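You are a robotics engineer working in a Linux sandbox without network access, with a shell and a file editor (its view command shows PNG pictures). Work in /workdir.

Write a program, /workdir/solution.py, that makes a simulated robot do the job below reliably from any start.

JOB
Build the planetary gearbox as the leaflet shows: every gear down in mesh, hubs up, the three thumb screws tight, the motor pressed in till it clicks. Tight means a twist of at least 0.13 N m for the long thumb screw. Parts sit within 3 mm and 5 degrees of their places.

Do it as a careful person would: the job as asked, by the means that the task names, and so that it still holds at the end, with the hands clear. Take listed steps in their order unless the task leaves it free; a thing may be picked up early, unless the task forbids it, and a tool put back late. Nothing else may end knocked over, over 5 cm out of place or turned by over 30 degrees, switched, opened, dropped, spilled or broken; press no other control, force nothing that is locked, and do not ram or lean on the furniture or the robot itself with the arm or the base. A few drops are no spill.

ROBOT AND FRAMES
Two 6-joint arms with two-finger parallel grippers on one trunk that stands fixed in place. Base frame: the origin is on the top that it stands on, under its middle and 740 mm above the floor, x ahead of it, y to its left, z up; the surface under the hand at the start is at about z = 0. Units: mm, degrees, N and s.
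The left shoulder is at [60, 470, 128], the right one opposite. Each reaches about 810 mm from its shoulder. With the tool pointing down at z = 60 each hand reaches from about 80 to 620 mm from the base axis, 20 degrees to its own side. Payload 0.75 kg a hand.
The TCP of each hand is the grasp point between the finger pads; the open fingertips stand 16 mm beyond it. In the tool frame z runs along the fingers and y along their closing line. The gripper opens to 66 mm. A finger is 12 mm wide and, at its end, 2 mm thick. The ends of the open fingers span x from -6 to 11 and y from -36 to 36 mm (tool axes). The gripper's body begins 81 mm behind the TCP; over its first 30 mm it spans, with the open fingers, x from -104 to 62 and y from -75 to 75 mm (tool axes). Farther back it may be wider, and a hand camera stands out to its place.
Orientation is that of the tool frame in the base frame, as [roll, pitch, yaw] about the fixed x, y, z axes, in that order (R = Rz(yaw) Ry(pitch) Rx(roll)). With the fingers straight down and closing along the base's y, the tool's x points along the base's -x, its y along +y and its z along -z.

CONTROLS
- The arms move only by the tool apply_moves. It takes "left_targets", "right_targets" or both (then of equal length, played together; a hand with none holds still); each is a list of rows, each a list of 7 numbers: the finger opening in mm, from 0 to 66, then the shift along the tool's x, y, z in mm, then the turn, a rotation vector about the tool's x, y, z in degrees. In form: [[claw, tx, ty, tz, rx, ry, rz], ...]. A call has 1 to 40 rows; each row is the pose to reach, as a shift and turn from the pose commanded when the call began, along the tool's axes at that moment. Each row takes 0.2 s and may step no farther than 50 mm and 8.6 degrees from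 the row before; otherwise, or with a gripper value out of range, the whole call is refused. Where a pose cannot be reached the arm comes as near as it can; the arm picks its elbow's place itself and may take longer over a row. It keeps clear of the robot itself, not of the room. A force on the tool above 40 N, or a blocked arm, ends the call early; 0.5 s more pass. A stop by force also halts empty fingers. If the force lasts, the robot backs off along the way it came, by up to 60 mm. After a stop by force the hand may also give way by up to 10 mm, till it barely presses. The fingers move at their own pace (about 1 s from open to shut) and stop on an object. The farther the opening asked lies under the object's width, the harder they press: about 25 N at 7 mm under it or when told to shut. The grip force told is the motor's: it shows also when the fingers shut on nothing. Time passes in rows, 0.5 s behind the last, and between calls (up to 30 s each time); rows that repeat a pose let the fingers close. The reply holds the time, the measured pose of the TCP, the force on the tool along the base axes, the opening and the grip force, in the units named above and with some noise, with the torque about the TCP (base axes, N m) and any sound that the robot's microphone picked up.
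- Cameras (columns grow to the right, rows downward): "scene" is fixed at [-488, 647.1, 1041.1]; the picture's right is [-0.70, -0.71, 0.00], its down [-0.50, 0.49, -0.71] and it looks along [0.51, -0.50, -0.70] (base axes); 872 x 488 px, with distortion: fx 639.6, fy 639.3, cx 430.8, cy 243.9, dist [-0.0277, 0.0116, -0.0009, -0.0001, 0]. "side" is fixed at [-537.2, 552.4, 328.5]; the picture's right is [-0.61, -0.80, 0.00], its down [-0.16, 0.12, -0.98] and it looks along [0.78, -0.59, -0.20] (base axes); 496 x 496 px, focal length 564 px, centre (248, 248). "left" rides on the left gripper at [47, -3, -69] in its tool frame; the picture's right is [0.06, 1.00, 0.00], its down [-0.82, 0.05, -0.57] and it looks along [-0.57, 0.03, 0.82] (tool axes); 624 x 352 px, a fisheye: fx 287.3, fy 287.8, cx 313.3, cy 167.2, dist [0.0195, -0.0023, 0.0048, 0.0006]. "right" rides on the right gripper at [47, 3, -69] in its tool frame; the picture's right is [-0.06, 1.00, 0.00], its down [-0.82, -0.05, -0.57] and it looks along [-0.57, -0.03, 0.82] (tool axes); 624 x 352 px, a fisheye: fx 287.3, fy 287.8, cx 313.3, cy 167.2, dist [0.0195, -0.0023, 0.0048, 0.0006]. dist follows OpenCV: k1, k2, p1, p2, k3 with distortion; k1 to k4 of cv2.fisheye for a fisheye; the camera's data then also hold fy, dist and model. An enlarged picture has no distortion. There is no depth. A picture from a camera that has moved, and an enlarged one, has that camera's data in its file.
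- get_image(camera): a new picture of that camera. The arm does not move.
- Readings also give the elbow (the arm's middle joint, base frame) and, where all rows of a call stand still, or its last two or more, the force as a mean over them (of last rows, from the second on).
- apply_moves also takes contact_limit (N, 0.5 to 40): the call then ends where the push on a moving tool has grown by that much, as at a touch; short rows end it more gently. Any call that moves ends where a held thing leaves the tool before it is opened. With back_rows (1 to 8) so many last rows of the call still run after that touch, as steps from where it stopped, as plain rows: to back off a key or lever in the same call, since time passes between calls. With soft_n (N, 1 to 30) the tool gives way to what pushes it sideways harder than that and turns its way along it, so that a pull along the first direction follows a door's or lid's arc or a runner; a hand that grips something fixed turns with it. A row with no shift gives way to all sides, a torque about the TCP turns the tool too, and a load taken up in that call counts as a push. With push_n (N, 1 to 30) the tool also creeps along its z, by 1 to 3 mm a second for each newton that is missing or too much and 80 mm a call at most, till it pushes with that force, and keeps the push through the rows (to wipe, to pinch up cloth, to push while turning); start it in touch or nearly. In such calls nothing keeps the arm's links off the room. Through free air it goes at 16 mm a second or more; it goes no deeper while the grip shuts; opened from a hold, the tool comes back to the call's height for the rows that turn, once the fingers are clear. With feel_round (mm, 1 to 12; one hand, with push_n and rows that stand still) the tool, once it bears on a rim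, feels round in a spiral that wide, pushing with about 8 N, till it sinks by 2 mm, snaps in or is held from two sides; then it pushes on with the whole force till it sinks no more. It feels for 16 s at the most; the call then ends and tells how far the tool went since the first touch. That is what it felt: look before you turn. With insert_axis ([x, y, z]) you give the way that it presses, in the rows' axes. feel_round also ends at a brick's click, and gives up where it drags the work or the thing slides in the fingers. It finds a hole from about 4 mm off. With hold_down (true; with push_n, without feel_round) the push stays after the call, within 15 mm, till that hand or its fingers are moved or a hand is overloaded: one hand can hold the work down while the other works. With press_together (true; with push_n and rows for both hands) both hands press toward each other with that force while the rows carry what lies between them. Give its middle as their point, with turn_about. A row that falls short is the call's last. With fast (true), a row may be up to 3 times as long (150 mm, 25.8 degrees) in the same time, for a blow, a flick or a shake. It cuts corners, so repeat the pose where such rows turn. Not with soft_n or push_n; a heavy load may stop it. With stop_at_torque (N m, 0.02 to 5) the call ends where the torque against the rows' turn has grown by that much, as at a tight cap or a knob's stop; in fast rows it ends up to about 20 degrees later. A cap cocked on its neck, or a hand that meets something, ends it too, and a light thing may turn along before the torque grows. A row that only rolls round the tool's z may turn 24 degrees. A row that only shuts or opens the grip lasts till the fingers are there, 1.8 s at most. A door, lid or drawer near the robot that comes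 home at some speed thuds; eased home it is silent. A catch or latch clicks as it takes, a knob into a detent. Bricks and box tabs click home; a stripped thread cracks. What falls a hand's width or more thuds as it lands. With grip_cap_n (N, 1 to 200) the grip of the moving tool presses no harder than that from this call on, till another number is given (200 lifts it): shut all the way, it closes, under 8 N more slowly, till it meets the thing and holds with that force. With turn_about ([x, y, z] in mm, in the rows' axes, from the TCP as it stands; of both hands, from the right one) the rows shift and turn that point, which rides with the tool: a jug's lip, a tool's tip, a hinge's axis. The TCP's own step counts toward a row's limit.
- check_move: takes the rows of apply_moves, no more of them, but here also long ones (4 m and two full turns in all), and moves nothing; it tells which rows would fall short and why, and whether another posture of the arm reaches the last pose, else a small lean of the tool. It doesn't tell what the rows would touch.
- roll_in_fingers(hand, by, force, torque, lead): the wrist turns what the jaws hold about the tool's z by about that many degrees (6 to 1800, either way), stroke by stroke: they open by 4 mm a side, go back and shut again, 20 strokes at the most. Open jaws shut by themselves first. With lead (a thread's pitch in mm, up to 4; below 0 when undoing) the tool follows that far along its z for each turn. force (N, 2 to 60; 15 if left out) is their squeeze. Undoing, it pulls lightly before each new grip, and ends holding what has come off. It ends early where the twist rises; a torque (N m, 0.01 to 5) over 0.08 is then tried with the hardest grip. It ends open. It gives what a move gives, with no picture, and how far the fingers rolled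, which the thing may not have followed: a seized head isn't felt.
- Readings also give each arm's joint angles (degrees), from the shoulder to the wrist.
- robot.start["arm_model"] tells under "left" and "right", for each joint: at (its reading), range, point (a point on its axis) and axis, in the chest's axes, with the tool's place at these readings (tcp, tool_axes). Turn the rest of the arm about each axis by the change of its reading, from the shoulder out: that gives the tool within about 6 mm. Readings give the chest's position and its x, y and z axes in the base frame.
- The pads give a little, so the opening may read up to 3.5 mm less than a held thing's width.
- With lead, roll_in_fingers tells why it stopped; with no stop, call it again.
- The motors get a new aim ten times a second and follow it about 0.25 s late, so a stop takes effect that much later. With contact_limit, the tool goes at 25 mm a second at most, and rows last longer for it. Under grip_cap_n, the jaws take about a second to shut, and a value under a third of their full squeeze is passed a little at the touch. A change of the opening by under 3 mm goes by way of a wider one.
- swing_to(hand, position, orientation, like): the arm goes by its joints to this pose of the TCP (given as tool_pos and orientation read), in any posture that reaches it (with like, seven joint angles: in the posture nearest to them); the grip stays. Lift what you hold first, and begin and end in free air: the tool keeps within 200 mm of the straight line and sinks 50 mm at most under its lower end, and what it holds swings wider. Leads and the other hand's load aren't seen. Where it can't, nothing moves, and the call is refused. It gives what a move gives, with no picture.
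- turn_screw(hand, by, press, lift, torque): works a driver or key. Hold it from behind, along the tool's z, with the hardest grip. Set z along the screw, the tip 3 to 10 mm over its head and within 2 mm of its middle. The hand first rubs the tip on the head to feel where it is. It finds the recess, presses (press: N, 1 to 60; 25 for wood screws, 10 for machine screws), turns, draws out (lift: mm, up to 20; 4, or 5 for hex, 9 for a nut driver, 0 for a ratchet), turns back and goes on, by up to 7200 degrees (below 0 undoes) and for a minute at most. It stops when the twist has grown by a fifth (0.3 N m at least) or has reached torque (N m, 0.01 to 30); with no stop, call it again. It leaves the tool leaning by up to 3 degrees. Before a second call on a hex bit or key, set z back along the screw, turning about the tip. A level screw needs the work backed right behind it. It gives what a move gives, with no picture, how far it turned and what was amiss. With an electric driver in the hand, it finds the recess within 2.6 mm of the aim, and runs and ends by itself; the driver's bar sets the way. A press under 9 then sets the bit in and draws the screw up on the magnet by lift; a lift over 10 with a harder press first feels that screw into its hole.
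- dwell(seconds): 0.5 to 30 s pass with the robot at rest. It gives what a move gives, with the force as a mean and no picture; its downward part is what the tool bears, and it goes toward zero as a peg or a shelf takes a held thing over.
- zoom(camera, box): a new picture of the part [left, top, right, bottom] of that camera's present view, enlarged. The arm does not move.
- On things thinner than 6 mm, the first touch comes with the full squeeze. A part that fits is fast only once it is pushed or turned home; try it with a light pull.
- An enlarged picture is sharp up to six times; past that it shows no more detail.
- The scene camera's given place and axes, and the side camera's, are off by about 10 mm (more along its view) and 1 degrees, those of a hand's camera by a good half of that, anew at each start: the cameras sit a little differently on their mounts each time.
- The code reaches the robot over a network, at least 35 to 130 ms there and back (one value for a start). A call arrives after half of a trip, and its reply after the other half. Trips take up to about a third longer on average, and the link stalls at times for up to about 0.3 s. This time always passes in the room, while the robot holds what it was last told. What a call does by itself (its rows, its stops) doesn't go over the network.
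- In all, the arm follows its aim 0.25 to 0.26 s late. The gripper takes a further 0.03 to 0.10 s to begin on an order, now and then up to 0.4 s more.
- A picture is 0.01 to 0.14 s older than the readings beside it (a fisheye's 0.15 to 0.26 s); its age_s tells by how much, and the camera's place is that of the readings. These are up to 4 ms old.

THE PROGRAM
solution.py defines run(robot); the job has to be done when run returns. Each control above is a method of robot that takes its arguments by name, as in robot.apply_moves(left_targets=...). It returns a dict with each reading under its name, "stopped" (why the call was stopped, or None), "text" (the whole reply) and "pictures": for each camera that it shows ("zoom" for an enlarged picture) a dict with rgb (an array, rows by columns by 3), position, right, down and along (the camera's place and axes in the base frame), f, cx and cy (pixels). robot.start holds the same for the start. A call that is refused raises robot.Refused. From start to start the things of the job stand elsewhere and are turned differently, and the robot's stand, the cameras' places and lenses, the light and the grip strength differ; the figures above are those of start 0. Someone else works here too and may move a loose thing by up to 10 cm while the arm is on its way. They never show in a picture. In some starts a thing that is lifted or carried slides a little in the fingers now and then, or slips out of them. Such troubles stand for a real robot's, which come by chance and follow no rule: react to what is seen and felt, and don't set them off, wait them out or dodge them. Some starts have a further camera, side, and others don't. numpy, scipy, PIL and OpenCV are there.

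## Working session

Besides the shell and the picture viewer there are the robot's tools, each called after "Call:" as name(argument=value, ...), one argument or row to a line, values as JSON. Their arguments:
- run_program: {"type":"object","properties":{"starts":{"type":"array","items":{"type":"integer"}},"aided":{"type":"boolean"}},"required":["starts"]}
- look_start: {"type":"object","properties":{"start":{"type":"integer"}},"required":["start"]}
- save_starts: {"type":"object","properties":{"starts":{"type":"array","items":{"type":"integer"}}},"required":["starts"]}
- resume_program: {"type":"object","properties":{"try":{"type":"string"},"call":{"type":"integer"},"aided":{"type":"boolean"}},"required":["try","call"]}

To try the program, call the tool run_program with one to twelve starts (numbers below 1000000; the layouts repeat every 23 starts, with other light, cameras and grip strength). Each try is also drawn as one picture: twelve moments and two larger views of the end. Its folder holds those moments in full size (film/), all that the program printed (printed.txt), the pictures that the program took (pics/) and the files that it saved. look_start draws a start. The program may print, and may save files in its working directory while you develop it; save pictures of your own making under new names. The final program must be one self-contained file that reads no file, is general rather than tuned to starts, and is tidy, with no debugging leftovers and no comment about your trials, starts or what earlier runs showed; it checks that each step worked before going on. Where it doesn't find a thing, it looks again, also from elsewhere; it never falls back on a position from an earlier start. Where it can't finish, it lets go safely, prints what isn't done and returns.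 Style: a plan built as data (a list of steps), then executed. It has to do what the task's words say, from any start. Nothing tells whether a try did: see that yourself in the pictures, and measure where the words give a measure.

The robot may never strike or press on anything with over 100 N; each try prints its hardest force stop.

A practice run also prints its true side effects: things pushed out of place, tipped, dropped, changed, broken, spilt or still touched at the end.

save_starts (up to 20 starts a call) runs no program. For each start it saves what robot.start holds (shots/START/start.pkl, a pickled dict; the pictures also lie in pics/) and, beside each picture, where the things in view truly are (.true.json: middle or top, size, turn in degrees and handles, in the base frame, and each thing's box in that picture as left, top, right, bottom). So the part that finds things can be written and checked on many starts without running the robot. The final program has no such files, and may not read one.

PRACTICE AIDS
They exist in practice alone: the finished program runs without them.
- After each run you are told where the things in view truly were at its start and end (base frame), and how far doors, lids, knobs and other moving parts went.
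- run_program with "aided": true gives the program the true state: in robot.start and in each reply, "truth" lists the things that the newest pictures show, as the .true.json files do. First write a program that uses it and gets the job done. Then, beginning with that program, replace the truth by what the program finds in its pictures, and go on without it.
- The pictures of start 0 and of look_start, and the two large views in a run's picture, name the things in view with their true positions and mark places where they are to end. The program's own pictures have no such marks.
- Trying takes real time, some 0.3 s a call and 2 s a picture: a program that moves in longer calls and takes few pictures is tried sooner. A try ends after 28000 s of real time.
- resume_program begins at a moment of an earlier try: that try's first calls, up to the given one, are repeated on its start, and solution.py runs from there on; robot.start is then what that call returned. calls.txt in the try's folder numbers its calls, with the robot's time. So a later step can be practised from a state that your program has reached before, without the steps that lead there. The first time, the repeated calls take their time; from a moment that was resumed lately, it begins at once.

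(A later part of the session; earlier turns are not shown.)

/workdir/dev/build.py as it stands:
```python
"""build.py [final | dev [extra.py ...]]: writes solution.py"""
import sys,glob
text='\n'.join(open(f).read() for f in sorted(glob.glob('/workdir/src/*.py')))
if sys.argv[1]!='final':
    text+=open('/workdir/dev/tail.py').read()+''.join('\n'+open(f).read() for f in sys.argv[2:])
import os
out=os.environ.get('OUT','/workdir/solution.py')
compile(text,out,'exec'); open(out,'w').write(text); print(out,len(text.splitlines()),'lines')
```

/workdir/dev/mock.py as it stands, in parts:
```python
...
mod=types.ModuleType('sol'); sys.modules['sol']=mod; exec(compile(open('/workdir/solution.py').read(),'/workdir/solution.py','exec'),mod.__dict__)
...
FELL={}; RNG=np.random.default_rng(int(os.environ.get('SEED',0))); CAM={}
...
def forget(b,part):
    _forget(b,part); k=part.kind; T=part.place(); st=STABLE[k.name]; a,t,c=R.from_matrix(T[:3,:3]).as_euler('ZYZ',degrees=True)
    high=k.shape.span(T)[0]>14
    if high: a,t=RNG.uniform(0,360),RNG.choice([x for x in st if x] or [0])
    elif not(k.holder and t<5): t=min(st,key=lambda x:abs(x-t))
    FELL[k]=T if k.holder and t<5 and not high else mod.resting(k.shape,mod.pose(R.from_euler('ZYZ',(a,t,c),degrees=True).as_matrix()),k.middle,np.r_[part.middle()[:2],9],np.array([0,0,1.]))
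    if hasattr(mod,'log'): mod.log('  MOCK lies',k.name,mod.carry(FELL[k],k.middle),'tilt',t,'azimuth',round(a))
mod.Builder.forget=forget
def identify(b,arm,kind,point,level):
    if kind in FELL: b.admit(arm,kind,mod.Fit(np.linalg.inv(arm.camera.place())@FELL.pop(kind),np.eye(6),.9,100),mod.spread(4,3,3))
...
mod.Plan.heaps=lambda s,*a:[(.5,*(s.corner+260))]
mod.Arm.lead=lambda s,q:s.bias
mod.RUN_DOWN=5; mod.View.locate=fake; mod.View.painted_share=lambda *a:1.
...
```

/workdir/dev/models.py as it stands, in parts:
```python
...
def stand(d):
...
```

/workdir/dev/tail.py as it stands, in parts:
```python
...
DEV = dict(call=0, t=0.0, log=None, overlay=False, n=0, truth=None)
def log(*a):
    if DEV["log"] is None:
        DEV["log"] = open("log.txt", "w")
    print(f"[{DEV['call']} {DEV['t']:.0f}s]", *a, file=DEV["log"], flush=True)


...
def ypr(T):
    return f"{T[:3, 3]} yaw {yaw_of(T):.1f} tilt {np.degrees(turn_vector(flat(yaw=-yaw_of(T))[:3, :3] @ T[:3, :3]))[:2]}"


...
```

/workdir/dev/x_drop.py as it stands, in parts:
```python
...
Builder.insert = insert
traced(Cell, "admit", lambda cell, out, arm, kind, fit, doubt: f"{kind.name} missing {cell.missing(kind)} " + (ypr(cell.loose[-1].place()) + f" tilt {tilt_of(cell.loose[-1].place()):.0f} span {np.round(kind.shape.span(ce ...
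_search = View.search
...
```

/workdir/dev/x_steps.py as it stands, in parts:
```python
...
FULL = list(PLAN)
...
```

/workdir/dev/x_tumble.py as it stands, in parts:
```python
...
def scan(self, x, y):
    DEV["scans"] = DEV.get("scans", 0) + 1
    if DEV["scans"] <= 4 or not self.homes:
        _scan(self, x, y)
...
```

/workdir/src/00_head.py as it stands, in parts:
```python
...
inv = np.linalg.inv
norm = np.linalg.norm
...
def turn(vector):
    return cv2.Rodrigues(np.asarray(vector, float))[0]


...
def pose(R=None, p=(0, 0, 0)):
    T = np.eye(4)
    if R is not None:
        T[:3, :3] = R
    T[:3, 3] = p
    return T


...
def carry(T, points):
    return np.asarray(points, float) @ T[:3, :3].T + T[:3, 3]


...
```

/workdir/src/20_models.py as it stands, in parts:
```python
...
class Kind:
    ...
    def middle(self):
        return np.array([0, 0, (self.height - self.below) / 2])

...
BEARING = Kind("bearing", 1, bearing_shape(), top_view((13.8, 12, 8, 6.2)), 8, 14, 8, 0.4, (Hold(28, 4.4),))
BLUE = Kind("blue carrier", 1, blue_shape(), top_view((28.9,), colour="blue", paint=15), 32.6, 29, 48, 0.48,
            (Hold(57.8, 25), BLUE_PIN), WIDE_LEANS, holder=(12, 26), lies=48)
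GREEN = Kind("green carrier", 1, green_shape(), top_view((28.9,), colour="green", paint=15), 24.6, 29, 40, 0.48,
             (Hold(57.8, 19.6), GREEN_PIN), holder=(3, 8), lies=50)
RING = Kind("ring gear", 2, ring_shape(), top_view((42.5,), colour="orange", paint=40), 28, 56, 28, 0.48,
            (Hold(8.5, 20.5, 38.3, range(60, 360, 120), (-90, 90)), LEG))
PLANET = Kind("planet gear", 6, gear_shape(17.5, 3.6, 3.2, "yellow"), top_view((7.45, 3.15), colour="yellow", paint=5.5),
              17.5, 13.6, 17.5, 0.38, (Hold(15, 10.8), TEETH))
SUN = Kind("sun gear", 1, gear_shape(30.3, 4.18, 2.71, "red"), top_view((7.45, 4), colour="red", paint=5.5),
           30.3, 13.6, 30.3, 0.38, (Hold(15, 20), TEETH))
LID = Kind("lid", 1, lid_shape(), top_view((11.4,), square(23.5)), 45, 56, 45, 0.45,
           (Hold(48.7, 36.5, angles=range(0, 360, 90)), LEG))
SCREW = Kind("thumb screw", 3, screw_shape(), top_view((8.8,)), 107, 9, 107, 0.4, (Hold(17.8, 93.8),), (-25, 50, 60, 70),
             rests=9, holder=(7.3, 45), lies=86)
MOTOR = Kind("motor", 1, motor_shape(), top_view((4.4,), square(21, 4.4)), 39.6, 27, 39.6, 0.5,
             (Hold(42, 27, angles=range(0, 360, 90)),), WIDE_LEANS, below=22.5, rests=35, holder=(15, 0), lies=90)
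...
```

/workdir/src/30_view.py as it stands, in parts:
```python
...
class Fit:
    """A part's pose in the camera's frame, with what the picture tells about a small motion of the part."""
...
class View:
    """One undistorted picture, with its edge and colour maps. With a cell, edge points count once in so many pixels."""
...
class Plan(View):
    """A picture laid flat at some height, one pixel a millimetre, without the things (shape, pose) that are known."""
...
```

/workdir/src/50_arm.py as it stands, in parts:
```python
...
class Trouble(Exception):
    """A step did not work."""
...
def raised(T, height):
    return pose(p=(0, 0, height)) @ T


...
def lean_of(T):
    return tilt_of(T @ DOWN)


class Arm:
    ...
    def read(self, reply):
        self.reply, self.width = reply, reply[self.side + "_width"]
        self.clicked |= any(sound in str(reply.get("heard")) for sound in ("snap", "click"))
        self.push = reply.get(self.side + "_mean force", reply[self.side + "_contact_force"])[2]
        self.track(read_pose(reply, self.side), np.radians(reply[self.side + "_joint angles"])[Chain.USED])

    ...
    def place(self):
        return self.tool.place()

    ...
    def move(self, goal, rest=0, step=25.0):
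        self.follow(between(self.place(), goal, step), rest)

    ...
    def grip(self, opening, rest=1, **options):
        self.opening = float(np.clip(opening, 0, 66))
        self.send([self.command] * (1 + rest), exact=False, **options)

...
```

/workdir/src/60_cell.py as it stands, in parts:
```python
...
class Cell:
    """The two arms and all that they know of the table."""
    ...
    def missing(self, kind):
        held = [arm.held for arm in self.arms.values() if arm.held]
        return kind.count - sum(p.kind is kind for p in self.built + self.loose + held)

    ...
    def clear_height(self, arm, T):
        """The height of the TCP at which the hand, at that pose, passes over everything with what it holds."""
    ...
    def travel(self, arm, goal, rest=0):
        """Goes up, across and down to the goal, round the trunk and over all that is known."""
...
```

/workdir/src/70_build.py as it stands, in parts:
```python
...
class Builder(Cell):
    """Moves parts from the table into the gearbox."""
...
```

```bash
cd /workdir; python3 - <<'EOF'
s=open('dev/mock.py').read()
s=s.replace(",np.r_[part.middle()[:2],9],np.array([0,0,1.]))",",np.r_[part.middle()[:2],9])")
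a=s.index("def identify("); b=s.index("mod.Arm.lead=")
s=s[:a]+'''_identify=mod.Cell.identify
def identify(b,kind,x,y,level):
    CAM['b'],CAM['kind'],CAM['at']=b,kind,np.array([x,y]); n=b.missing(kind); _identify(b,kind,x,y,level)
    if b.missing(kind)<n: FELL.pop(kind)
mod.Cell.identify=identify
def search(v,shape,guesses,size,others):
    k=CAM['kind']
    if k in FELL and np.linalg.norm(mod.carry(FELL[k],k.middle)[:2]-CAM['at'])<30: return mod.Fit(np.linalg.inv(CAM['b'].active.camera.place())@FELL[k],np.eye(6),.9,100)
    return mod.Fit(guesses[0],np.eye(6),.1,100)
mod.View.search=search
mod.Plan.heaps=lambda s,*a:[(.5,*(s.corner+260))]+[(.4,*mod.carry(T,k.middle)[:2]) for k,T in FELL.items()]
'''+s[b:]
open('dev/mock.py','w').write(s)
s=open('dev/x_drop.py').read()
s=s.replace("lambda cell, out, arm, kind, fit, doubt:","lambda cell, out, arm, kind, fit, doubt, *more:")
s+='''_identify = Cell.identify
def identify(self, kind, x, y, level):
    log(f"    identify {kind.name} at {x:.0f} {y:.0f} {level:.0f}")
    return _identify(self, kind, x, y, level)
Cell.identify = identify
'''
open('dev/x_drop.py','w').write(s)
s=open('dev/x_tumble.py').read()
s+='''_hunt = Builder.hunt
def hunt(self, x, y, kind):
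    if DEV["scans"] < 3:
        _hunt(self, x, y, kind)
Builder.hunt = hunt
'''
s=s.replace('DEV["scans"] <= 4','DEV["scans"] <= 3')
open('dev/x_tumble.py','w').write(s)
EOF
cat dev/tail.py | head -120; cat /tmp/x_res.py
```

```text
# ================================================================ development harness
import os, pickle, sys, time, traceback
np.set_printoptions(precision=2, suppress=True, linewidth=200)
DEV = dict(call=0, t=0.0, log=None, overlay=False, n=0, truth=None)


def log(*a):
    if DEV["log"] is None:
        DEV["log"] = open("log.txt", "w")
    print(f"[{DEV['call']} {DEV['t']:.0f}s]", *a, file=DEV["log"], flush=True)


class Recorder:
    def __init__(self, robot, first=0):
        self.robot, self.start, self.Refused = robot, robot.start, robot.Refused
        self.file = open("calls.pkl", "wb")
        DEV["call"] = first
        pickle.dump(("start", first, dict(robot.start)), self.file)

    def __getattr__(self, name):
        def call(**k):
            try:
                reply = getattr(self.robot, name)(**k)
            except self.Refused as e:
                log("REFUSED", name, e)
                pickle.dump((name, k, str(e)), self.file); self.file.flush()
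                raise
            DEV["call"] += 1
            DEV["t"] = reply.get("t", DEV["t"])
            slim = dict(reply)
            slim["pictures"] = {c: {**p, "rgb": cv2.imencode(".png", p["rgb"], [cv2.IMWRITE_PNG_COMPRESSION, 1])[1]} for c, p in reply.get("pictures", {}).items()}
            pickle.dump((name, k, slim), self.file); self.file.flush()
            note(name, k, reply)
            return reply
        return call


def note(name, k, reply):
    odd = {key: v for key, v in reply.items() if not key.startswith(("left_", "right_", "chest")) and key not in ("text", "t", "pictures", "truth") and v and "allow a turn" not in key}
    if odd and name not in ("zoom",):
        log("   *", name, str(odd)[:500])


class Dumper(pickle.Pickler):
    def persistent_id(self, obj):
        if type(obj).__name__ in ("Recorder", "Replay"):
            return "robot"
        if isinstance(obj, (type, Kind)) or callable(obj):
            for name, value in globals().items():
                if value is obj and (isinstance(obj, Kind) or getattr(obj, "__module__", None) == Kind.__module__):
                    return name


def load_state(path, robot):
    class Loader(pickle.Unpickler):
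        def persistent_load(self, name):
            return robot if name == "robot" else globals()[name]
    return Loader(open(path, "rb")).load()


def save_state(cell, index):
    with open(f"state_{index:02d}_{DEV['call']}.pkl", "wb") as f:
        Dumper(f).dump((cell, index, DEV["call"]))


def ypr(T):
    return f"{T[:3, 3]} yaw {yaw_of(T):.1f} tilt {np.degrees(turn_vector(flat(yaw=-yaw_of(T))[:3, :3] @ T[:3, :3]))[:2]}"


def overlay(v, shape, T, others, sc=1.0, gam=.7):
    im = cv2.resize((255 * (v.rgb / v.rgb.max()) ** gam).astype('uint8')[..., ::-1], None, fx=sc, fy=sc, interpolation=cv2.INTER_CUBIC)
    _, P, t = v.samples(shape, T, others)
    if len(P) > 1:
        px, n, _ = v.normals(T, P, t); off, w = v.candidates(px, n, 3); g = (w * np.exp(-.5 * off ** 2)).max(1)
        for p, gg in zip((px + .5) * sc - .5, g):
            cv2.circle(im, (int(p[0] * 8), int(p[1] * 8)), 8, (0, 255, 0) if gg > .35 else (255, 0, 255), -1, cv2.LINE_AA, 3)
    return im


_locate = View.locate
def locate(self, shape, T, covariance, others=()):
    t0 = time.process_time()
    fit = _locate(self, shape, T, covariance, others)
    name = next((k.name for k in (STAND, *LOOSE) if k.shape is shape), "fingers")
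    d = untwist(inv(T) @ fit.T)
    log(f"      fit {name}: {fit.score:.2f} n{fit.count} paint {self.painted_share(shape, fit.T, others):.1f} d {d[:3]} {np.degrees(d[3:])} "
        f"chi {math.sqrt(d @ np.linalg.solve(covariance, d)):.1f} f{self.f:.0f} {time.process_time() - t0:.1f}s")
    if DEV["overlay"] is True or DEV["overlay"] and DEV["overlay"][0] <= DEV["call"] <= DEV["overlay"][1]:
        os.makedirs("ov", exist_ok=True); DEV["n"] += 1
        cv2.imwrite(f"ov/{DEV['call']:04d}_{DEV['n']:03d}_{name.split()[0]}.jpg", overlay(self, shape, fit.T, others))
    return fit
View.locate = locate


def traced(cls, name, after=None):
    plain = getattr(cls, name)
    def call(self, *a, **k):
        try:
            out = plain(self, *a, **k)
        except Trouble as e:
            if DEV.get("trouble") is not e:
                log("  TROUBLE in", name, ":", e)
            DEV["trouble"] = e
            raise
        if after:
            log(" ", name, after(self, out, *a, **k))
        return out
    setattr(cls, name, call)


def force(arm):
    return np.array(arm.reply.get(arm.side + "_mean force", arm.reply[arm.side + "_contact_force"]))

traced(Arm, "arrive", lambda arm, out, goal, *a, **k: f"  miss {arm.miss(goal)} turn {np.degrees(turn_vector(arm.place()[:3, :3] @ goal[:3, :3].T))} F {force(arm)}")
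traced(Arm, "sink", lambda arm, out, depth, *a, **k: f"{depth:.1f} tips {carry(arm.place(), TIP)} F {force(arm)}")
traced(Arm, "grip", lambda arm, out, *a, **k: f"{a} width {arm.width} force {arm.reply[arm.side + '_grip_force']} tips {carry(arm.place(), TIP)} F {force(arm)}")
traced(Arm, "roll_to", lambda arm, out, *a, **k: f"{a} {out} q6 {math.degrees(arm.chain.q[5]):.1f} axis {carry(arm.place(), (0, 0, 16))} F {force(arm)} T {arm.reply[arm.side + '_torque'][2]} w {arm.width} g {arm.reply[arm.side + '_grip_force']}")
traced(Arm, "press", lambda arm, out, *a, **k: f"{a} tips {carry(arm.place(), TIP)} F {force(arm)}")
LIMIT=1400
```

```bash
cd /workdir; echo 'LIMIT=1400' > /tmp/x_res.py; python3 dev/build.py dev dev/x_drop.py dev/x_steps.py dev/x_tumble.py /tmp/x_res.py; for s in 0 1; do SEED=$s timeout 500 python3 dev/mock.py | tail -3;  grep "TUMBLE\|RESULT\|MOCK\|set down\|TROUBLE" /tmp/mock/log.txt | cut -c1-170; done
```

```text
/workdir/solution.py 2274 lines
The gearbox is built.
cpu 40
ok
[62 0s] ===== TUMBLE green carrier real 2
[79 0s]   MOCK lies green carrier [205.86 245.06  29.  ] tilt 180 azimuth 229
[105 0s]   MOCK lies green carrier [152.5  224.    29.99] tilt 45 azimuth 180
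[105 0s]   set down at [172.49 224.    37.73] yaw 45.0 tilt [-65.05 -65.05] tilt 92 lean 48 cpu 6
[124 0s] RESULT good green carrier lean 10
[130 0s]   MOCK lies green carrier [ 95. 230.  27.] tilt 4.404445091458778e-12 azimuth 30
[130 0s]   set down at [ 95. 230.   7.] yaw 30.0 tilt [-0. -0.] tilt 0 lean 10 cpu 8
[130 0s] ===== TUMBLE thumb screw real 6
[147 0s]   MOCK lies thumb screw [ 168.72 -215.35   20.79] tilt 93 azimuth 15
[156 0s]   TROUBLE in choose_grip : the thumb screw is out of reach
[156 0s]   TROUBLE in choose_grip : the thumb screw is out of reach
[156 0s]   TROUBLE in choose_grip : the thumb screw is out of reach
[156 0s]   TROUBLE in choose_grip : the thumb screw is out of reach
[156 0s]   TROUBLE in choose_grip : the thumb screw is out of reach
[156 0s]   TROUBLE in choose_grip : the thumb screw is out of reach
[156 0s] RESULT bad thumb screw the thumb screw is out of reach
[156 0s] ===== TUMBLE planet gear real 7
[172 0s]   MOCK lies planet gear [ 137.52 -280.1    21.49] tilt 90 azimuth 6
[198 0s]   MOCK lies planet gear [ 147.5  -311.5    17.75] tilt 0 azimuth -90
[198 0s]   set down at [ 147.5  -309.09   10.17] yaw -105.0 tilt [-4.14 15.45] tilt 16 lean 44 cpu 12
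[217 0s] RESULT good planet gear lean 10
[223 0s]   MOCK lies planet gear [ 182.5  -295.     17.75] tilt 0 azimuth 180
[223 0s]   set down at [ 182.81 -295.      8.11] yaw -120.0 tilt [1.73 1.  ] tilt 2 lean 8 cpu 13
[223 0s] ===== TUMBLE sun gear real 10
[240 0s]   MOCK lies sun gear [174.9  218.71  24.15] tilt 180 azimuth 293
[264 0s]   MOCK lies sun gear [137.   140.    20.03] tilt 105 azimuth -150
[264 0s]   set down at [149.92 147.46  19.23] yaw 120.0 tilt [-80.   0.] tilt 80 lean 40 cpu 16
[288 0s]   MOCK lies sun gear [152.5  224.    24.15] tilt 0 azimuth 180
[288 0s]   set down at [155.65 224.     9.47] yaw 90.0 tilt [-12.   0.] tilt 12 lean 48 cpu 17
[307 0s] RESULT good sun gear lean 0
[313 0s]   MOCK lies sun gear [137.   140.    24.15] tilt 0 azimuth 105
[313 0s]   set down at [137. 140.   8.] yaw 105.0 tilt [0. 0.] tilt 0 lean 0 cpu 18
[313 0s] ===== TUMBLE motor real 14
[330 0s]   MOCK lies motor [ 193.23 -194.13   40.05] tilt 180 azimuth 218
[339 0s]   TROUBLE in choose_grip : the motor is out of reach
[339 0s]   TROUBLE in choose_grip : the motor is out of reach
[339 0s]   TROUBLE in choose_grip : the motor is out of reach
[339 0s]   TROUBLE in choose_grip : the motor is out of reach
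[339 0s]   TROUBLE in choose_grip : the motor is out of reach
[339 0s]   TROUBLE in choose_grip : the motor is out of reach
[339 0s] RESULT bad motor the motor is out of reach
[339 0s] ===== TUMBLE blue carrier real 16
[356 0s]   MOCK lies blue carrier [153.64 250.12  33.  ] tilt 180 azimuth 263
[381 0s]   MOCK lies blue carrier [152.5  224.    29.07] tilt 50 azimuth 180
[381 0s]   set down at [175.33 224.    27.07] yaw -75.0 tilt [ 69.55 -18.63] tilt 72 lean 48 cpu 23
[400 0s] RESULT good blue carrier lean 20
[406 0s]   MOCK lies blue carrier [ 95. 330.  31.] tilt 6.443721592591687e-13 azimuth -90
[406 0s]   set down at [ 95. 330.   7.] yaw -90.0 tilt [ 0. -0.] tilt 0 lean 20 cpu 24
[406 0s] ===== TUMBLE lid real 19
[423 0s]   MOCK lies lid [ 213.14 -266.6    31.5 ] tilt 180 azimuth 337
[447 0s]   MOCK lies lid [ 147.5 -311.5   31.5] tilt 180 azimuth -180
[447 0s]   set down at [ 170.   -311.5    64.15] yaw 180.0 tilt [-0. 90.] tilt 90 lean 40 cpu 27
[473 0s]   MOCK lies lid [ 147.5 -311.5   28.5] tilt 0 azimuth 150
[473 0s]   set down at [ 165.81 -322.07   37.04] yaw 90.0 tilt [-60.62  35.  ] tilt 70 lean 60 cpu 31
[493 0s] RESULT good lid lean 0
[499 0s]   MOCK lies lid [ 182.5 -295.    28.5] tilt 0 azimuth 0
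[499 0s]   set down at [ 182.5 -295.     5. ] yaw 0.0 tilt [0. 0.] tilt 0 lean 0 cpu 33
[499 0s] ===== TUMBLE bearing real 27
[516 0s]   MOCK lies bearing [208.81 173.58  12.5 ] tilt 0 azimuth 294
[531 0s] RESULT good bearing lean 0
[537 0s]   MOCK lies bearing [ 75.  140.   12.5] tilt 0 azimuth 15
[537 0s]   set down at [ 75.  140.    7.5] yaw 15.0 tilt [-0.  0.] tilt 0 lean 0 cpu 34
[537 0s] ===== TUMBLE ring gear real 28
[553 0s]   MOCK lies ring gear [167.03 232.12  23.  ] tilt 180 azimuth 1
[578 0s]   MOCK lies ring gear [ 75. 140.  23.] tilt 180 azimuth -180
[578 0s]   set down at [ 89.   140.    63.93] yaw -60.0 tilt [ 77.94 -45.  ] tilt 90 lean 40 cpu 36
[602 0s]   MOCK lies ring gear [ 75.  140.   19.8] tilt 0 azimuth 180
[602 0s]   set down at [ 89.   140.    63.93] yaw -60.0 tilt [ 77.94 -45.  ] tilt 90 lean 40 cpu 39
[621 0s] RESULT good ring gear lean 0
[627 0s]   MOCK lies ring gear [230.  172.   19.8] tilt 0 azimuth -30
[627 0s]   set down at [230.  172.    4.8] yaw -30.0 tilt [-0. -0.] tilt 0 lean 0 cpu 40
The gearbox is built.
cpu 39
ok
[62 0s] ===== TUMBLE ring gear real 2
[79 0s]   MOCK lies ring gear [133.64 195.65  23.  ] tilt 180 azimuth 184
[103 0s]   MOCK lies ring gear [162.5 251.   19.8] tilt 0 azimuth -150
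[103 0s]   set down at [173.89 257.58  41.22] yaw -90.0 tilt [60.62 35.  ] tilt 70 lean 60 cpu 6
[122 0s] RESULT good ring gear lean 0
[128 0s]   MOCK lies ring gear [230.  172.   19.8] tilt 0 azimuth -90
[128 0s]   set down at [230.  172.    4.8] yaw -90.0 tilt [ 0. -0.] tilt 0 lean 0 cpu 7
[128 0s] ===== TUMBLE bearing real 5
[144 0s]   MOCK lies bearing [139.23 277.88  12.5 ] tilt 0 azimuth 342
[158 0s] RESULT good bearing lean 0
[164 0s]   MOCK lies bearing [ 75.  140.   12.5] tilt 0 azimuth 15
[164 0s]   set down at [ 75.  140.    7.5] yaw 15.0 tilt [-0. -0.] tilt 0 lean 0 cpu 8
[164 0s] ===== TUMBLE green carrier real 6
[180 0s]   MOCK lies green carrier [156.25 190.97  29.  ] tilt 180 azimuth 52
[205 0s]   MOCK lies green carrier [152.5  224.    29.99] tilt 45 azimuth 180
[205 0s]   set down at [171.52 224.    29.54] yaw -45.0 tilt [ 50.91 -50.91] tilt 72 lean 48 cpu 12
[224 0s] RESULT good green carrier lean 10
[230 0s]   MOCK lies green carrier [ 95. 230.  27.] tilt 4.452827027800643e-12 azimuth -60
[230 0s]   set down at [ 95. 230.   7.] yaw -60.0 tilt [ 0. -0.] tilt 0 lean 10 cpu 13
[230 0s] ===== TUMBLE thumb screw real 10
[247 0s]   MOCK lies thumb screw [ 185.86 -281.73   20.79] tilt 93 azimuth 112
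[267 0s] RESULT good thumb screw lean 50
[273 0s]   MOCK lies thumb screw [ 180.  -363.    61.5] tilt 1.0782080986135268e-13 azimuth 60
[273 0s]   set down at [ 180. -363.    8.] yaw 60.0 tilt [-0. -0.] tilt 0 lean 50 cpu 15
[273 0s] ===== TUMBLE sun gear real 12
[290 0s]   MOCK lies sun gear [180.43 290.11  24.15] tilt 180 azimuth 152
[314 0s]   MOCK lies sun gear [137.   140.    20.03] tilt 105 azimuth -150
[314 0s]   set down at [150.12 147.57  20.91] yaw -90.0 tilt [77.94 45.  ] tilt 90 lean 40 cpu 18
[338 0s]   MOCK lies sun gear [152.5  224.    24.15] tilt 0 azimuth 180
[338 0s]   set down at [155.65 224.     9.47] yaw -120.0 tilt [10.39  6.  ] tilt 12 lean 48 cpu 20
[357 0s] RESULT good sun gear lean 0
[363 0s]   MOCK lies sun gear [ 75.   140.    24.15] tilt 0 azimuth -105
[363 0s]   set down at [ 75. 140.   8.] yaw -105.0 tilt [-0.  0.] tilt 0 lean 0 cpu 21
[363 0s] ===== TUMBLE blue carrier real 16
[379 0s]   MOCK lies blue carrier [163.91 213.06  29.07] tilt 50 azimuth 298
[398 0s] RESULT good blue carrier lean 10
[404 0s]   MOCK lies blue carrier [ 95. 330.  31.] tilt 2.0152425178780866e-13 azimuth 180
[404 0s]   set down at [ 95. 330.   7.] yaw -180.0 tilt [-0.  0.] tilt 0 lean 10 cpu 23
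[404 0s] ===== TUMBLE planet gear real 18
[421 0s]   MOCK lies planet gear [ 167.18 -242.57   19.68] tilt 121 azimuth 198
[445 0s]   MOCK lies planet gear [ 147.5  -311.5    17.75] tilt 0 azimuth -90
[445 0s]   set down at [ 147.5  -305.88   13.79] yaw -105.0 tilt [-10.35  38.64] tilt 40 lean 40 cpu 26
[464 0s] RESULT good planet gear lean 10
[470 0s]   MOCK lies planet gear [ 182.5  -295.     17.75] tilt 0 azimuth 180
[470 0s]   set down at [ 182.81 -295.      8.11] yaw -120.0 tilt [1.73 1.  ] tilt 2 lean 8 cpu 27
[470 0s] ===== TUMBLE lid real 21
[486 0s]   MOCK lies lid [ 156.02 -188.36   31.5 ] tilt 180 azimuth 10
[512 0s]   MOCK lies lid [ 186.5 -235.    28.5] tilt 0 azimuth 120
[512 0s]   set down at [ 196.24 -251.87   34.21] yaw 60.0 tilt [-51.96  30.  ] tilt 60 lean 60 cpu 31
[532 0s] RESULT good lid lean 0
[538 0s]   MOCK lies lid [ 234.  -188.    28.5] tilt 0 azimuth 0
[538 0s]   set down at [ 234. -188.    5.] yaw -0.0 tilt [ 0. -0.] tilt 0 lean 0 cpu 33
[538 0s] ===== TUMBLE motor real 27
[554 0s]   MOCK lies motor [ 160.64 -153.37   40.05] tilt 180 azimuth 271
[593 0s]   MOCK lies motor [ 186.5 -235.    30. ] tilt 90 azimuth -90
[593 0s]   set down at [ 186.5  -226.45   29.  ] yaw 90.0 tilt [  0. -90.] tilt 90 lean 40 cpu 36
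[617 0s]   MOCK lies motor [ 250.   -330.     42.55] tilt 1.5532542267819652e-10 azimuth 90
[617 0s]   set down at [ 250. -330.   34.] yaw 90.0 tilt [-0.  0.] tilt 0 lean 60 cpu 38
[636 0s] RESULT good motor lean 0
[642 0s]   MOCK lies motor [ 250.   -330.     42.55] tilt 4.200061312670892e-13 azimuth 90
[642 0s]   set down at [ 250. -330.   34.] yaw 90.0 tilt [ 0. -0.] tilt 0 lean 0 cpu 39/workdir/solution.py:2053: UserWarning: Gimbal lock detected. Setting third angle to zero since it is not possible to uniquely determine all angles.
  out = plain(self, *a, **k)
/workdir/solution.py:2053: UserWarning: Gimbal lock detected. Setting third angle to zero since it is not possible to uniquely determine all angles.
  out = plain(self, *a, **k)
```

```bash
cd /workdir; cat dev/x_steps.py | head -60; cat > dev/x_rand.py <<'EOF'


# practice only: lets parts fall on their way to the gearbox, to try the recovery
WORD = {BEARING: "bearing", BLUE: "blue", RING: "ring gear", PLANET: "planet gear", GREEN: "green", SUN: "sun", LID: "lid", SCREW: "screw", MOTOR: "motor"}
ODDS = globals().get("ODDS") or {2: 0.6, 3: 0.15, 5: 0.3, 7: 0.4, 12: 0.2, 13: 0.3, 15: 0.5, 16: 0.3, 20: 1.0}
_note = note
def note(name, k, reply):
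    _note(name, k, reply)
    if name == "zoom" and DEV.get("word"):
        for t in reply.get("truth") or []:
            if DEV["word"] in t["name"] and (t.get("tilt", 0) > 3 or DEV["word"] not in ("planet gear", "screw", "ring gear")):
                text = f"TRUTH {t['name']} {t.get('centre')} tilt {t.get('tilt')} z {t.get('foot_top_z')}"
                if DEV.get("truth") != text:
                    log("     ", text)
                DEV["truth"] = text
_insert2 = Builder.insert
def insert(self, arm, seat):
    index = next(i for i, step in enumerate(FULL) if step[2] is seat)
    if "rng" not in DEV:
        DEV["rng"] = np.random.default_rng(int(abs(sum(arm.robot.start["left_tool_pos"]) * 1000)) + globals().get("SEED", 0))
        DEV["drops"] = [i for i, p in ODDS.items() if DEV["rng"].random() < p]
        log("PLANNED drops", DEV["drops"])
    if index in DEV["drops"]:
        DEV["drops"].remove(index); rng = DEV["rng"]
        shut, T, S = arm.opening, arm.place(), self.stand.place()
        way = (S - T)[:3, 3] * (1, 1, 0)
        way = way * rng.uniform(0.15, 1) * max(0.3, 1 - 125 / norm(way))
        goal = pose(p=way) @ T @ pose(turn([0, math.radians(rng.uniform(-25, 20)), 0]))
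        with contextlib.suppress(Trouble):
            self.travel(arm, raised(goal, max(self.clear_height(arm, goal) - goal[2, 3], 0)), rest=2)
        log("===== TUMBLE", seat.kind.name, "real", round(time.time() - DEV["t0"]))
        log("DROP", seat.kind.name, ypr(arm.held.place()))
        DEV["word"], DEV["fell"] = WORD[seat.kind], index
        arm.grip(66, rest=3); arm.move(raised(arm.place(), 30)); arm.grip(shut, rest=3)
        arm.width = min(arm.width, arm.opening)
        raise Trouble("dropped for practice")
    if DEV.get("fell") == index:
        log("RESULT good", seat.kind.name, f"lean {lean_of(inv(arm.held.local)):.0f}")
        DEV["word"] = None
    return _insert2(self, arm, seat)
Builder.insert = insert
EOF
python3 dev/build.py dev dev/x_drop.py dev/x_steps.py dev/x_rand.py; for s in 0 1 2; do SEED=$s timeout 500 python3 dev/mock.py 2>&1| tail -3;  grep "PLANNED\|TUMBLE\|RESULT\|MOCK\|set down\|TROUBLE" /tmp/mock/log.txt | cut -c1-150; done; cat dev/tsum.py
```

```text
plain_run, plain_carry_out, plain_init = run, Builder.carry_out, Builder.__init__
FULL = list(PLAN)
def carry_out(cell, act, seat):
    index = next(i for i, step in enumerate(FULL) if step[1] is act and step[2] is seat)
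    save_state(cell, index)
    log("=====", index, FULL[index][0], "real", round(time.time() - DEV["t0"]))
    try:
        return plain_carry_out(cell, act, seat)
    except Exception:
        log(traceback.format_exc())
        raise
Builder.carry_out = carry_out


def run(robot):
    DEV["t0"] = time.time()
    resume, first = globals().get("RESUME"), 0
    robot = Recorder(robot, int(resume.split("_")[-1][:-4]) if resume else 0)
    if resume:
        cell, first, _ = load_state(resume, robot)
        first = globals().get("FIRST", first)
        cell.__dict__.update(globals().get("PATCH", {}))
        Builder.__init__ = lambda self, robot: self.__dict__.update(cell.__dict__)
    PLAN[:] = [step for i, step in enumerate(FULL) if first <= i < globals().get("LAST", 99) and i not in globals().get("SKIP", ())]
    try:
        plain_run(robot)
    finally:
        finish()
    log("END real", round(time.time() - DEV["t0"]))
    print("cpu", round(time.process_time()))
/workdir/solution.py 2231 lines
The gearbox is built.
cpu 25
ok
[73 0s] PLANNED drops [15, 20]
[383 0s] ===== TUMBLE thumb screw real 11
[388 0s]   MOCK lies thumb screw [ 162.59 -201.75   20.79] tilt 93 azimuth 229
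[413 0s]   MOCK lies thumb screw [ 180.  -363.    61.5] tilt 8.412775912608951e-12 azimuth 90
[413 0s]   set down at [ 180. -363.    8.] yaw 90.0 tilt [0. 0.] tilt 0 lean 60 cpu 18
[433 0s] RESULT good thumb screw lean 25
[532 0s] ===== TUMBLE motor real 16
[537 0s]   MOCK lies motor [ 230.78 -231.29   30.  ] tilt 90 azimuth 97
[564 0s]   MOCK lies motor [ 250.   -330.     42.55] tilt 4.689570710622184e-11 azimuth -90
[564 0s]   set down at [ 250. -330.   34.] yaw -90.0 tilt [-0.  0.] tilt 0 lean 50 cpu 23
[583 0s] RESULT good motor lean 0
The gearbox is built.
cpu 40
ok
[73 0s] PLANNED drops [2, 5, 15, 16, 20]
[95 0s] ===== TUMBLE blue carrier real 3
[100 0s]   MOCK lies blue carrier [142.77 158.72  33.  ] tilt 180 azimuth 184
[126 0s]   MOCK lies blue carrier [162.5  201.    29.07] tilt 50 azimuth 150
[126 0s]   set down at [182.27 189.59  27.07] yaw 180.0 tilt [36.   62.35] tilt 72 lean 48 cpu 7
[146 0s] RESULT good blue carrier lean 20
[213 0s] ===== TUMBLE planet gear real 8
[218 0s]   MOCK lies planet gear [  87.07 -112.87   17.75] tilt 180 azimuth 52
[242 0s]   MOCK lies planet gear [  63.   -140.     21.91] tilt 90 azimuth 120
[242 0s]   set down at [  67.38 -147.58   20.91] yaw -120.0 tilt [ 77.94 -45.  ] tilt 90 lean 40 cpu 14
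[268 0s]   MOCK lies planet gear [ 147.5  -311.5    17.75] tilt 0 azimuth -90
[268 0s]   set down at [ 147.5  -310.59    8.49] yaw 30.0 tilt [ 5.2 -3. ] tilt 6 lean 44 cpu 17
[287 0s] RESULT good planet gear lean 0
[510 0s] ===== TUMBLE thumb screw real 21
[515 0s]   MOCK lies thumb screw [ 160.08 -122.43   20.79] tilt 93 azimuth 342
[542 0s]   MOCK lies thumb screw [ 180.  -363.    61.5] tilt 4.411907979757364e-13 azimuth -120
[542 0s]   set down at [ 180. -363.    8.] yaw -120.0 tilt [-0.  0.] tilt 0 lean 50 cpu 29
[562 0s] RESULT good thumb screw lean 25
[587 0s] ===== TUMBLE thumb screw real 24
[592 0s]   MOCK lies thumb screw [ 136.01 -144.17   20.79] tilt 93 azimuth 112
[618 0s]   MOCK lies thumb screw [  59.   -200.     20.79] tilt 93 azimuth 180
[618 0s]   set down at [ 112.21 -200.     10.92] yaw -150.0 tilt [42.   72.75] tilt 84 lean 16 cpu 33
[637 0s] RESULT good thumb screw lean 50
[712 0s] ===== TUMBLE motor real 29
[717 0s]   MOCK lies motor [ 226.12 -251.65   30.  ] tilt 90 azimuth 152
[745 0s]   MOCK lies motor [ 250.   -330.     42.55] tilt 1.1395792919792619e-10 azimuth -120
[745 0s]   set down at [ 250. -330.   34.] yaw -120.0 tilt [-0.  0.] tilt 0 lean 40 cpu 38
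[764 0s] RESULT good motor lean 0
The gearbox is built.
cpu 34
ok
[73 0s] PLANNED drops [12, 13, 20]
[316 0s] ===== TUMBLE sun gear real 11
[321 0s]   MOCK lies sun gear [142.78 123.9   20.04] tilt 105 azimuth 94
[345 0s]   MOCK lies sun gear [ 75.   140.    24.15] tilt 0 azimuth 180
[345 0s]   set down at [ 85.14 140.    14.05] yaw -165.0 tilt [10.87 40.57] tilt 42 lean 48 cpu 17
[364 0s] RESULT good sun gear lean 0
[387 0s] ===== TUMBLE lid real 16
[392 0s]   MOCK lies lid [ 231.85 -162.04   31.5 ] tilt 180 azimuth 293
[417 0s]   MOCK lies lid [  59.  -200.    28.5] tilt 0 azimuth 180
[417 0s]   set down at [  78.49 -200.     34.21] yaw -120.0 tilt [51.96 30.  ] tilt 60 lean 60 cpu 23
[436 0s] RESULT good lid lean 0
[582 0s] ===== TUMBLE motor real 27
[587 0s]   MOCK lies motor [ 215.82 -171.56   30.  ] tilt 90 azimuth 33
[614 0s]   MOCK lies motor [ 250.   -330.     42.55] tilt 4.6840592904599033e-11 azimuth -90
[614 0s]   set down at [ 250. -330.   34.] yaw -90.0 tilt [-0.  0.] tilt 0 lean 50 cpu 32
[633 0s] RESULT good motor lean 0
import sys,glob,re
for f in sorted(glob.glob(f'/workdir/runs/{sys.argv[1]}_start*/log.txt'),key=lambda f:int(f.split('start')[1].split('/')[0])):
    out=None
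    for l in list(open(f))+['===== END']:
        n=l.split()[0][1:] if l.strip() else ''
        if '===== ' in l:
            if out: print(out)
            out=f"s{f.split('start')[1].split('/')[0]} [{n}] {l.split('TUMBLE')[1].split()[0]}:" if 'TUMBLE' in l else None
        elif out:
            if 'DROP' in l: out+=f' DROP@{n}'
            elif 'admit' in l and 'DROP' in out: m=re.search(r'admit (\w+).*missing (\d).*tilt (\d+) span',l); out+=f' +{m[1][:3]}{m[3]}' if m and m[2]=='0' else ' (no)'
            elif 'set down at' in l and 'RESULT' not in out and 'GOOD' not in out: m=re.search(r'tilt (\d+) lean (\d+)',l); out+=f' down{m[1]}/{m[2]}'
            elif 'TROUBLE' in l:
                t=' !'+l.split('TROUBLE in')[1].split()[0]+('-force' if 'force' in l else '')
                if not out.endswith(t): out+=t
            elif 'RESULT' in l: out+=' => '+('GOOD '+l.split()[-1] if 'good' in l else 'BAD '+l.strip()[-22:])
```

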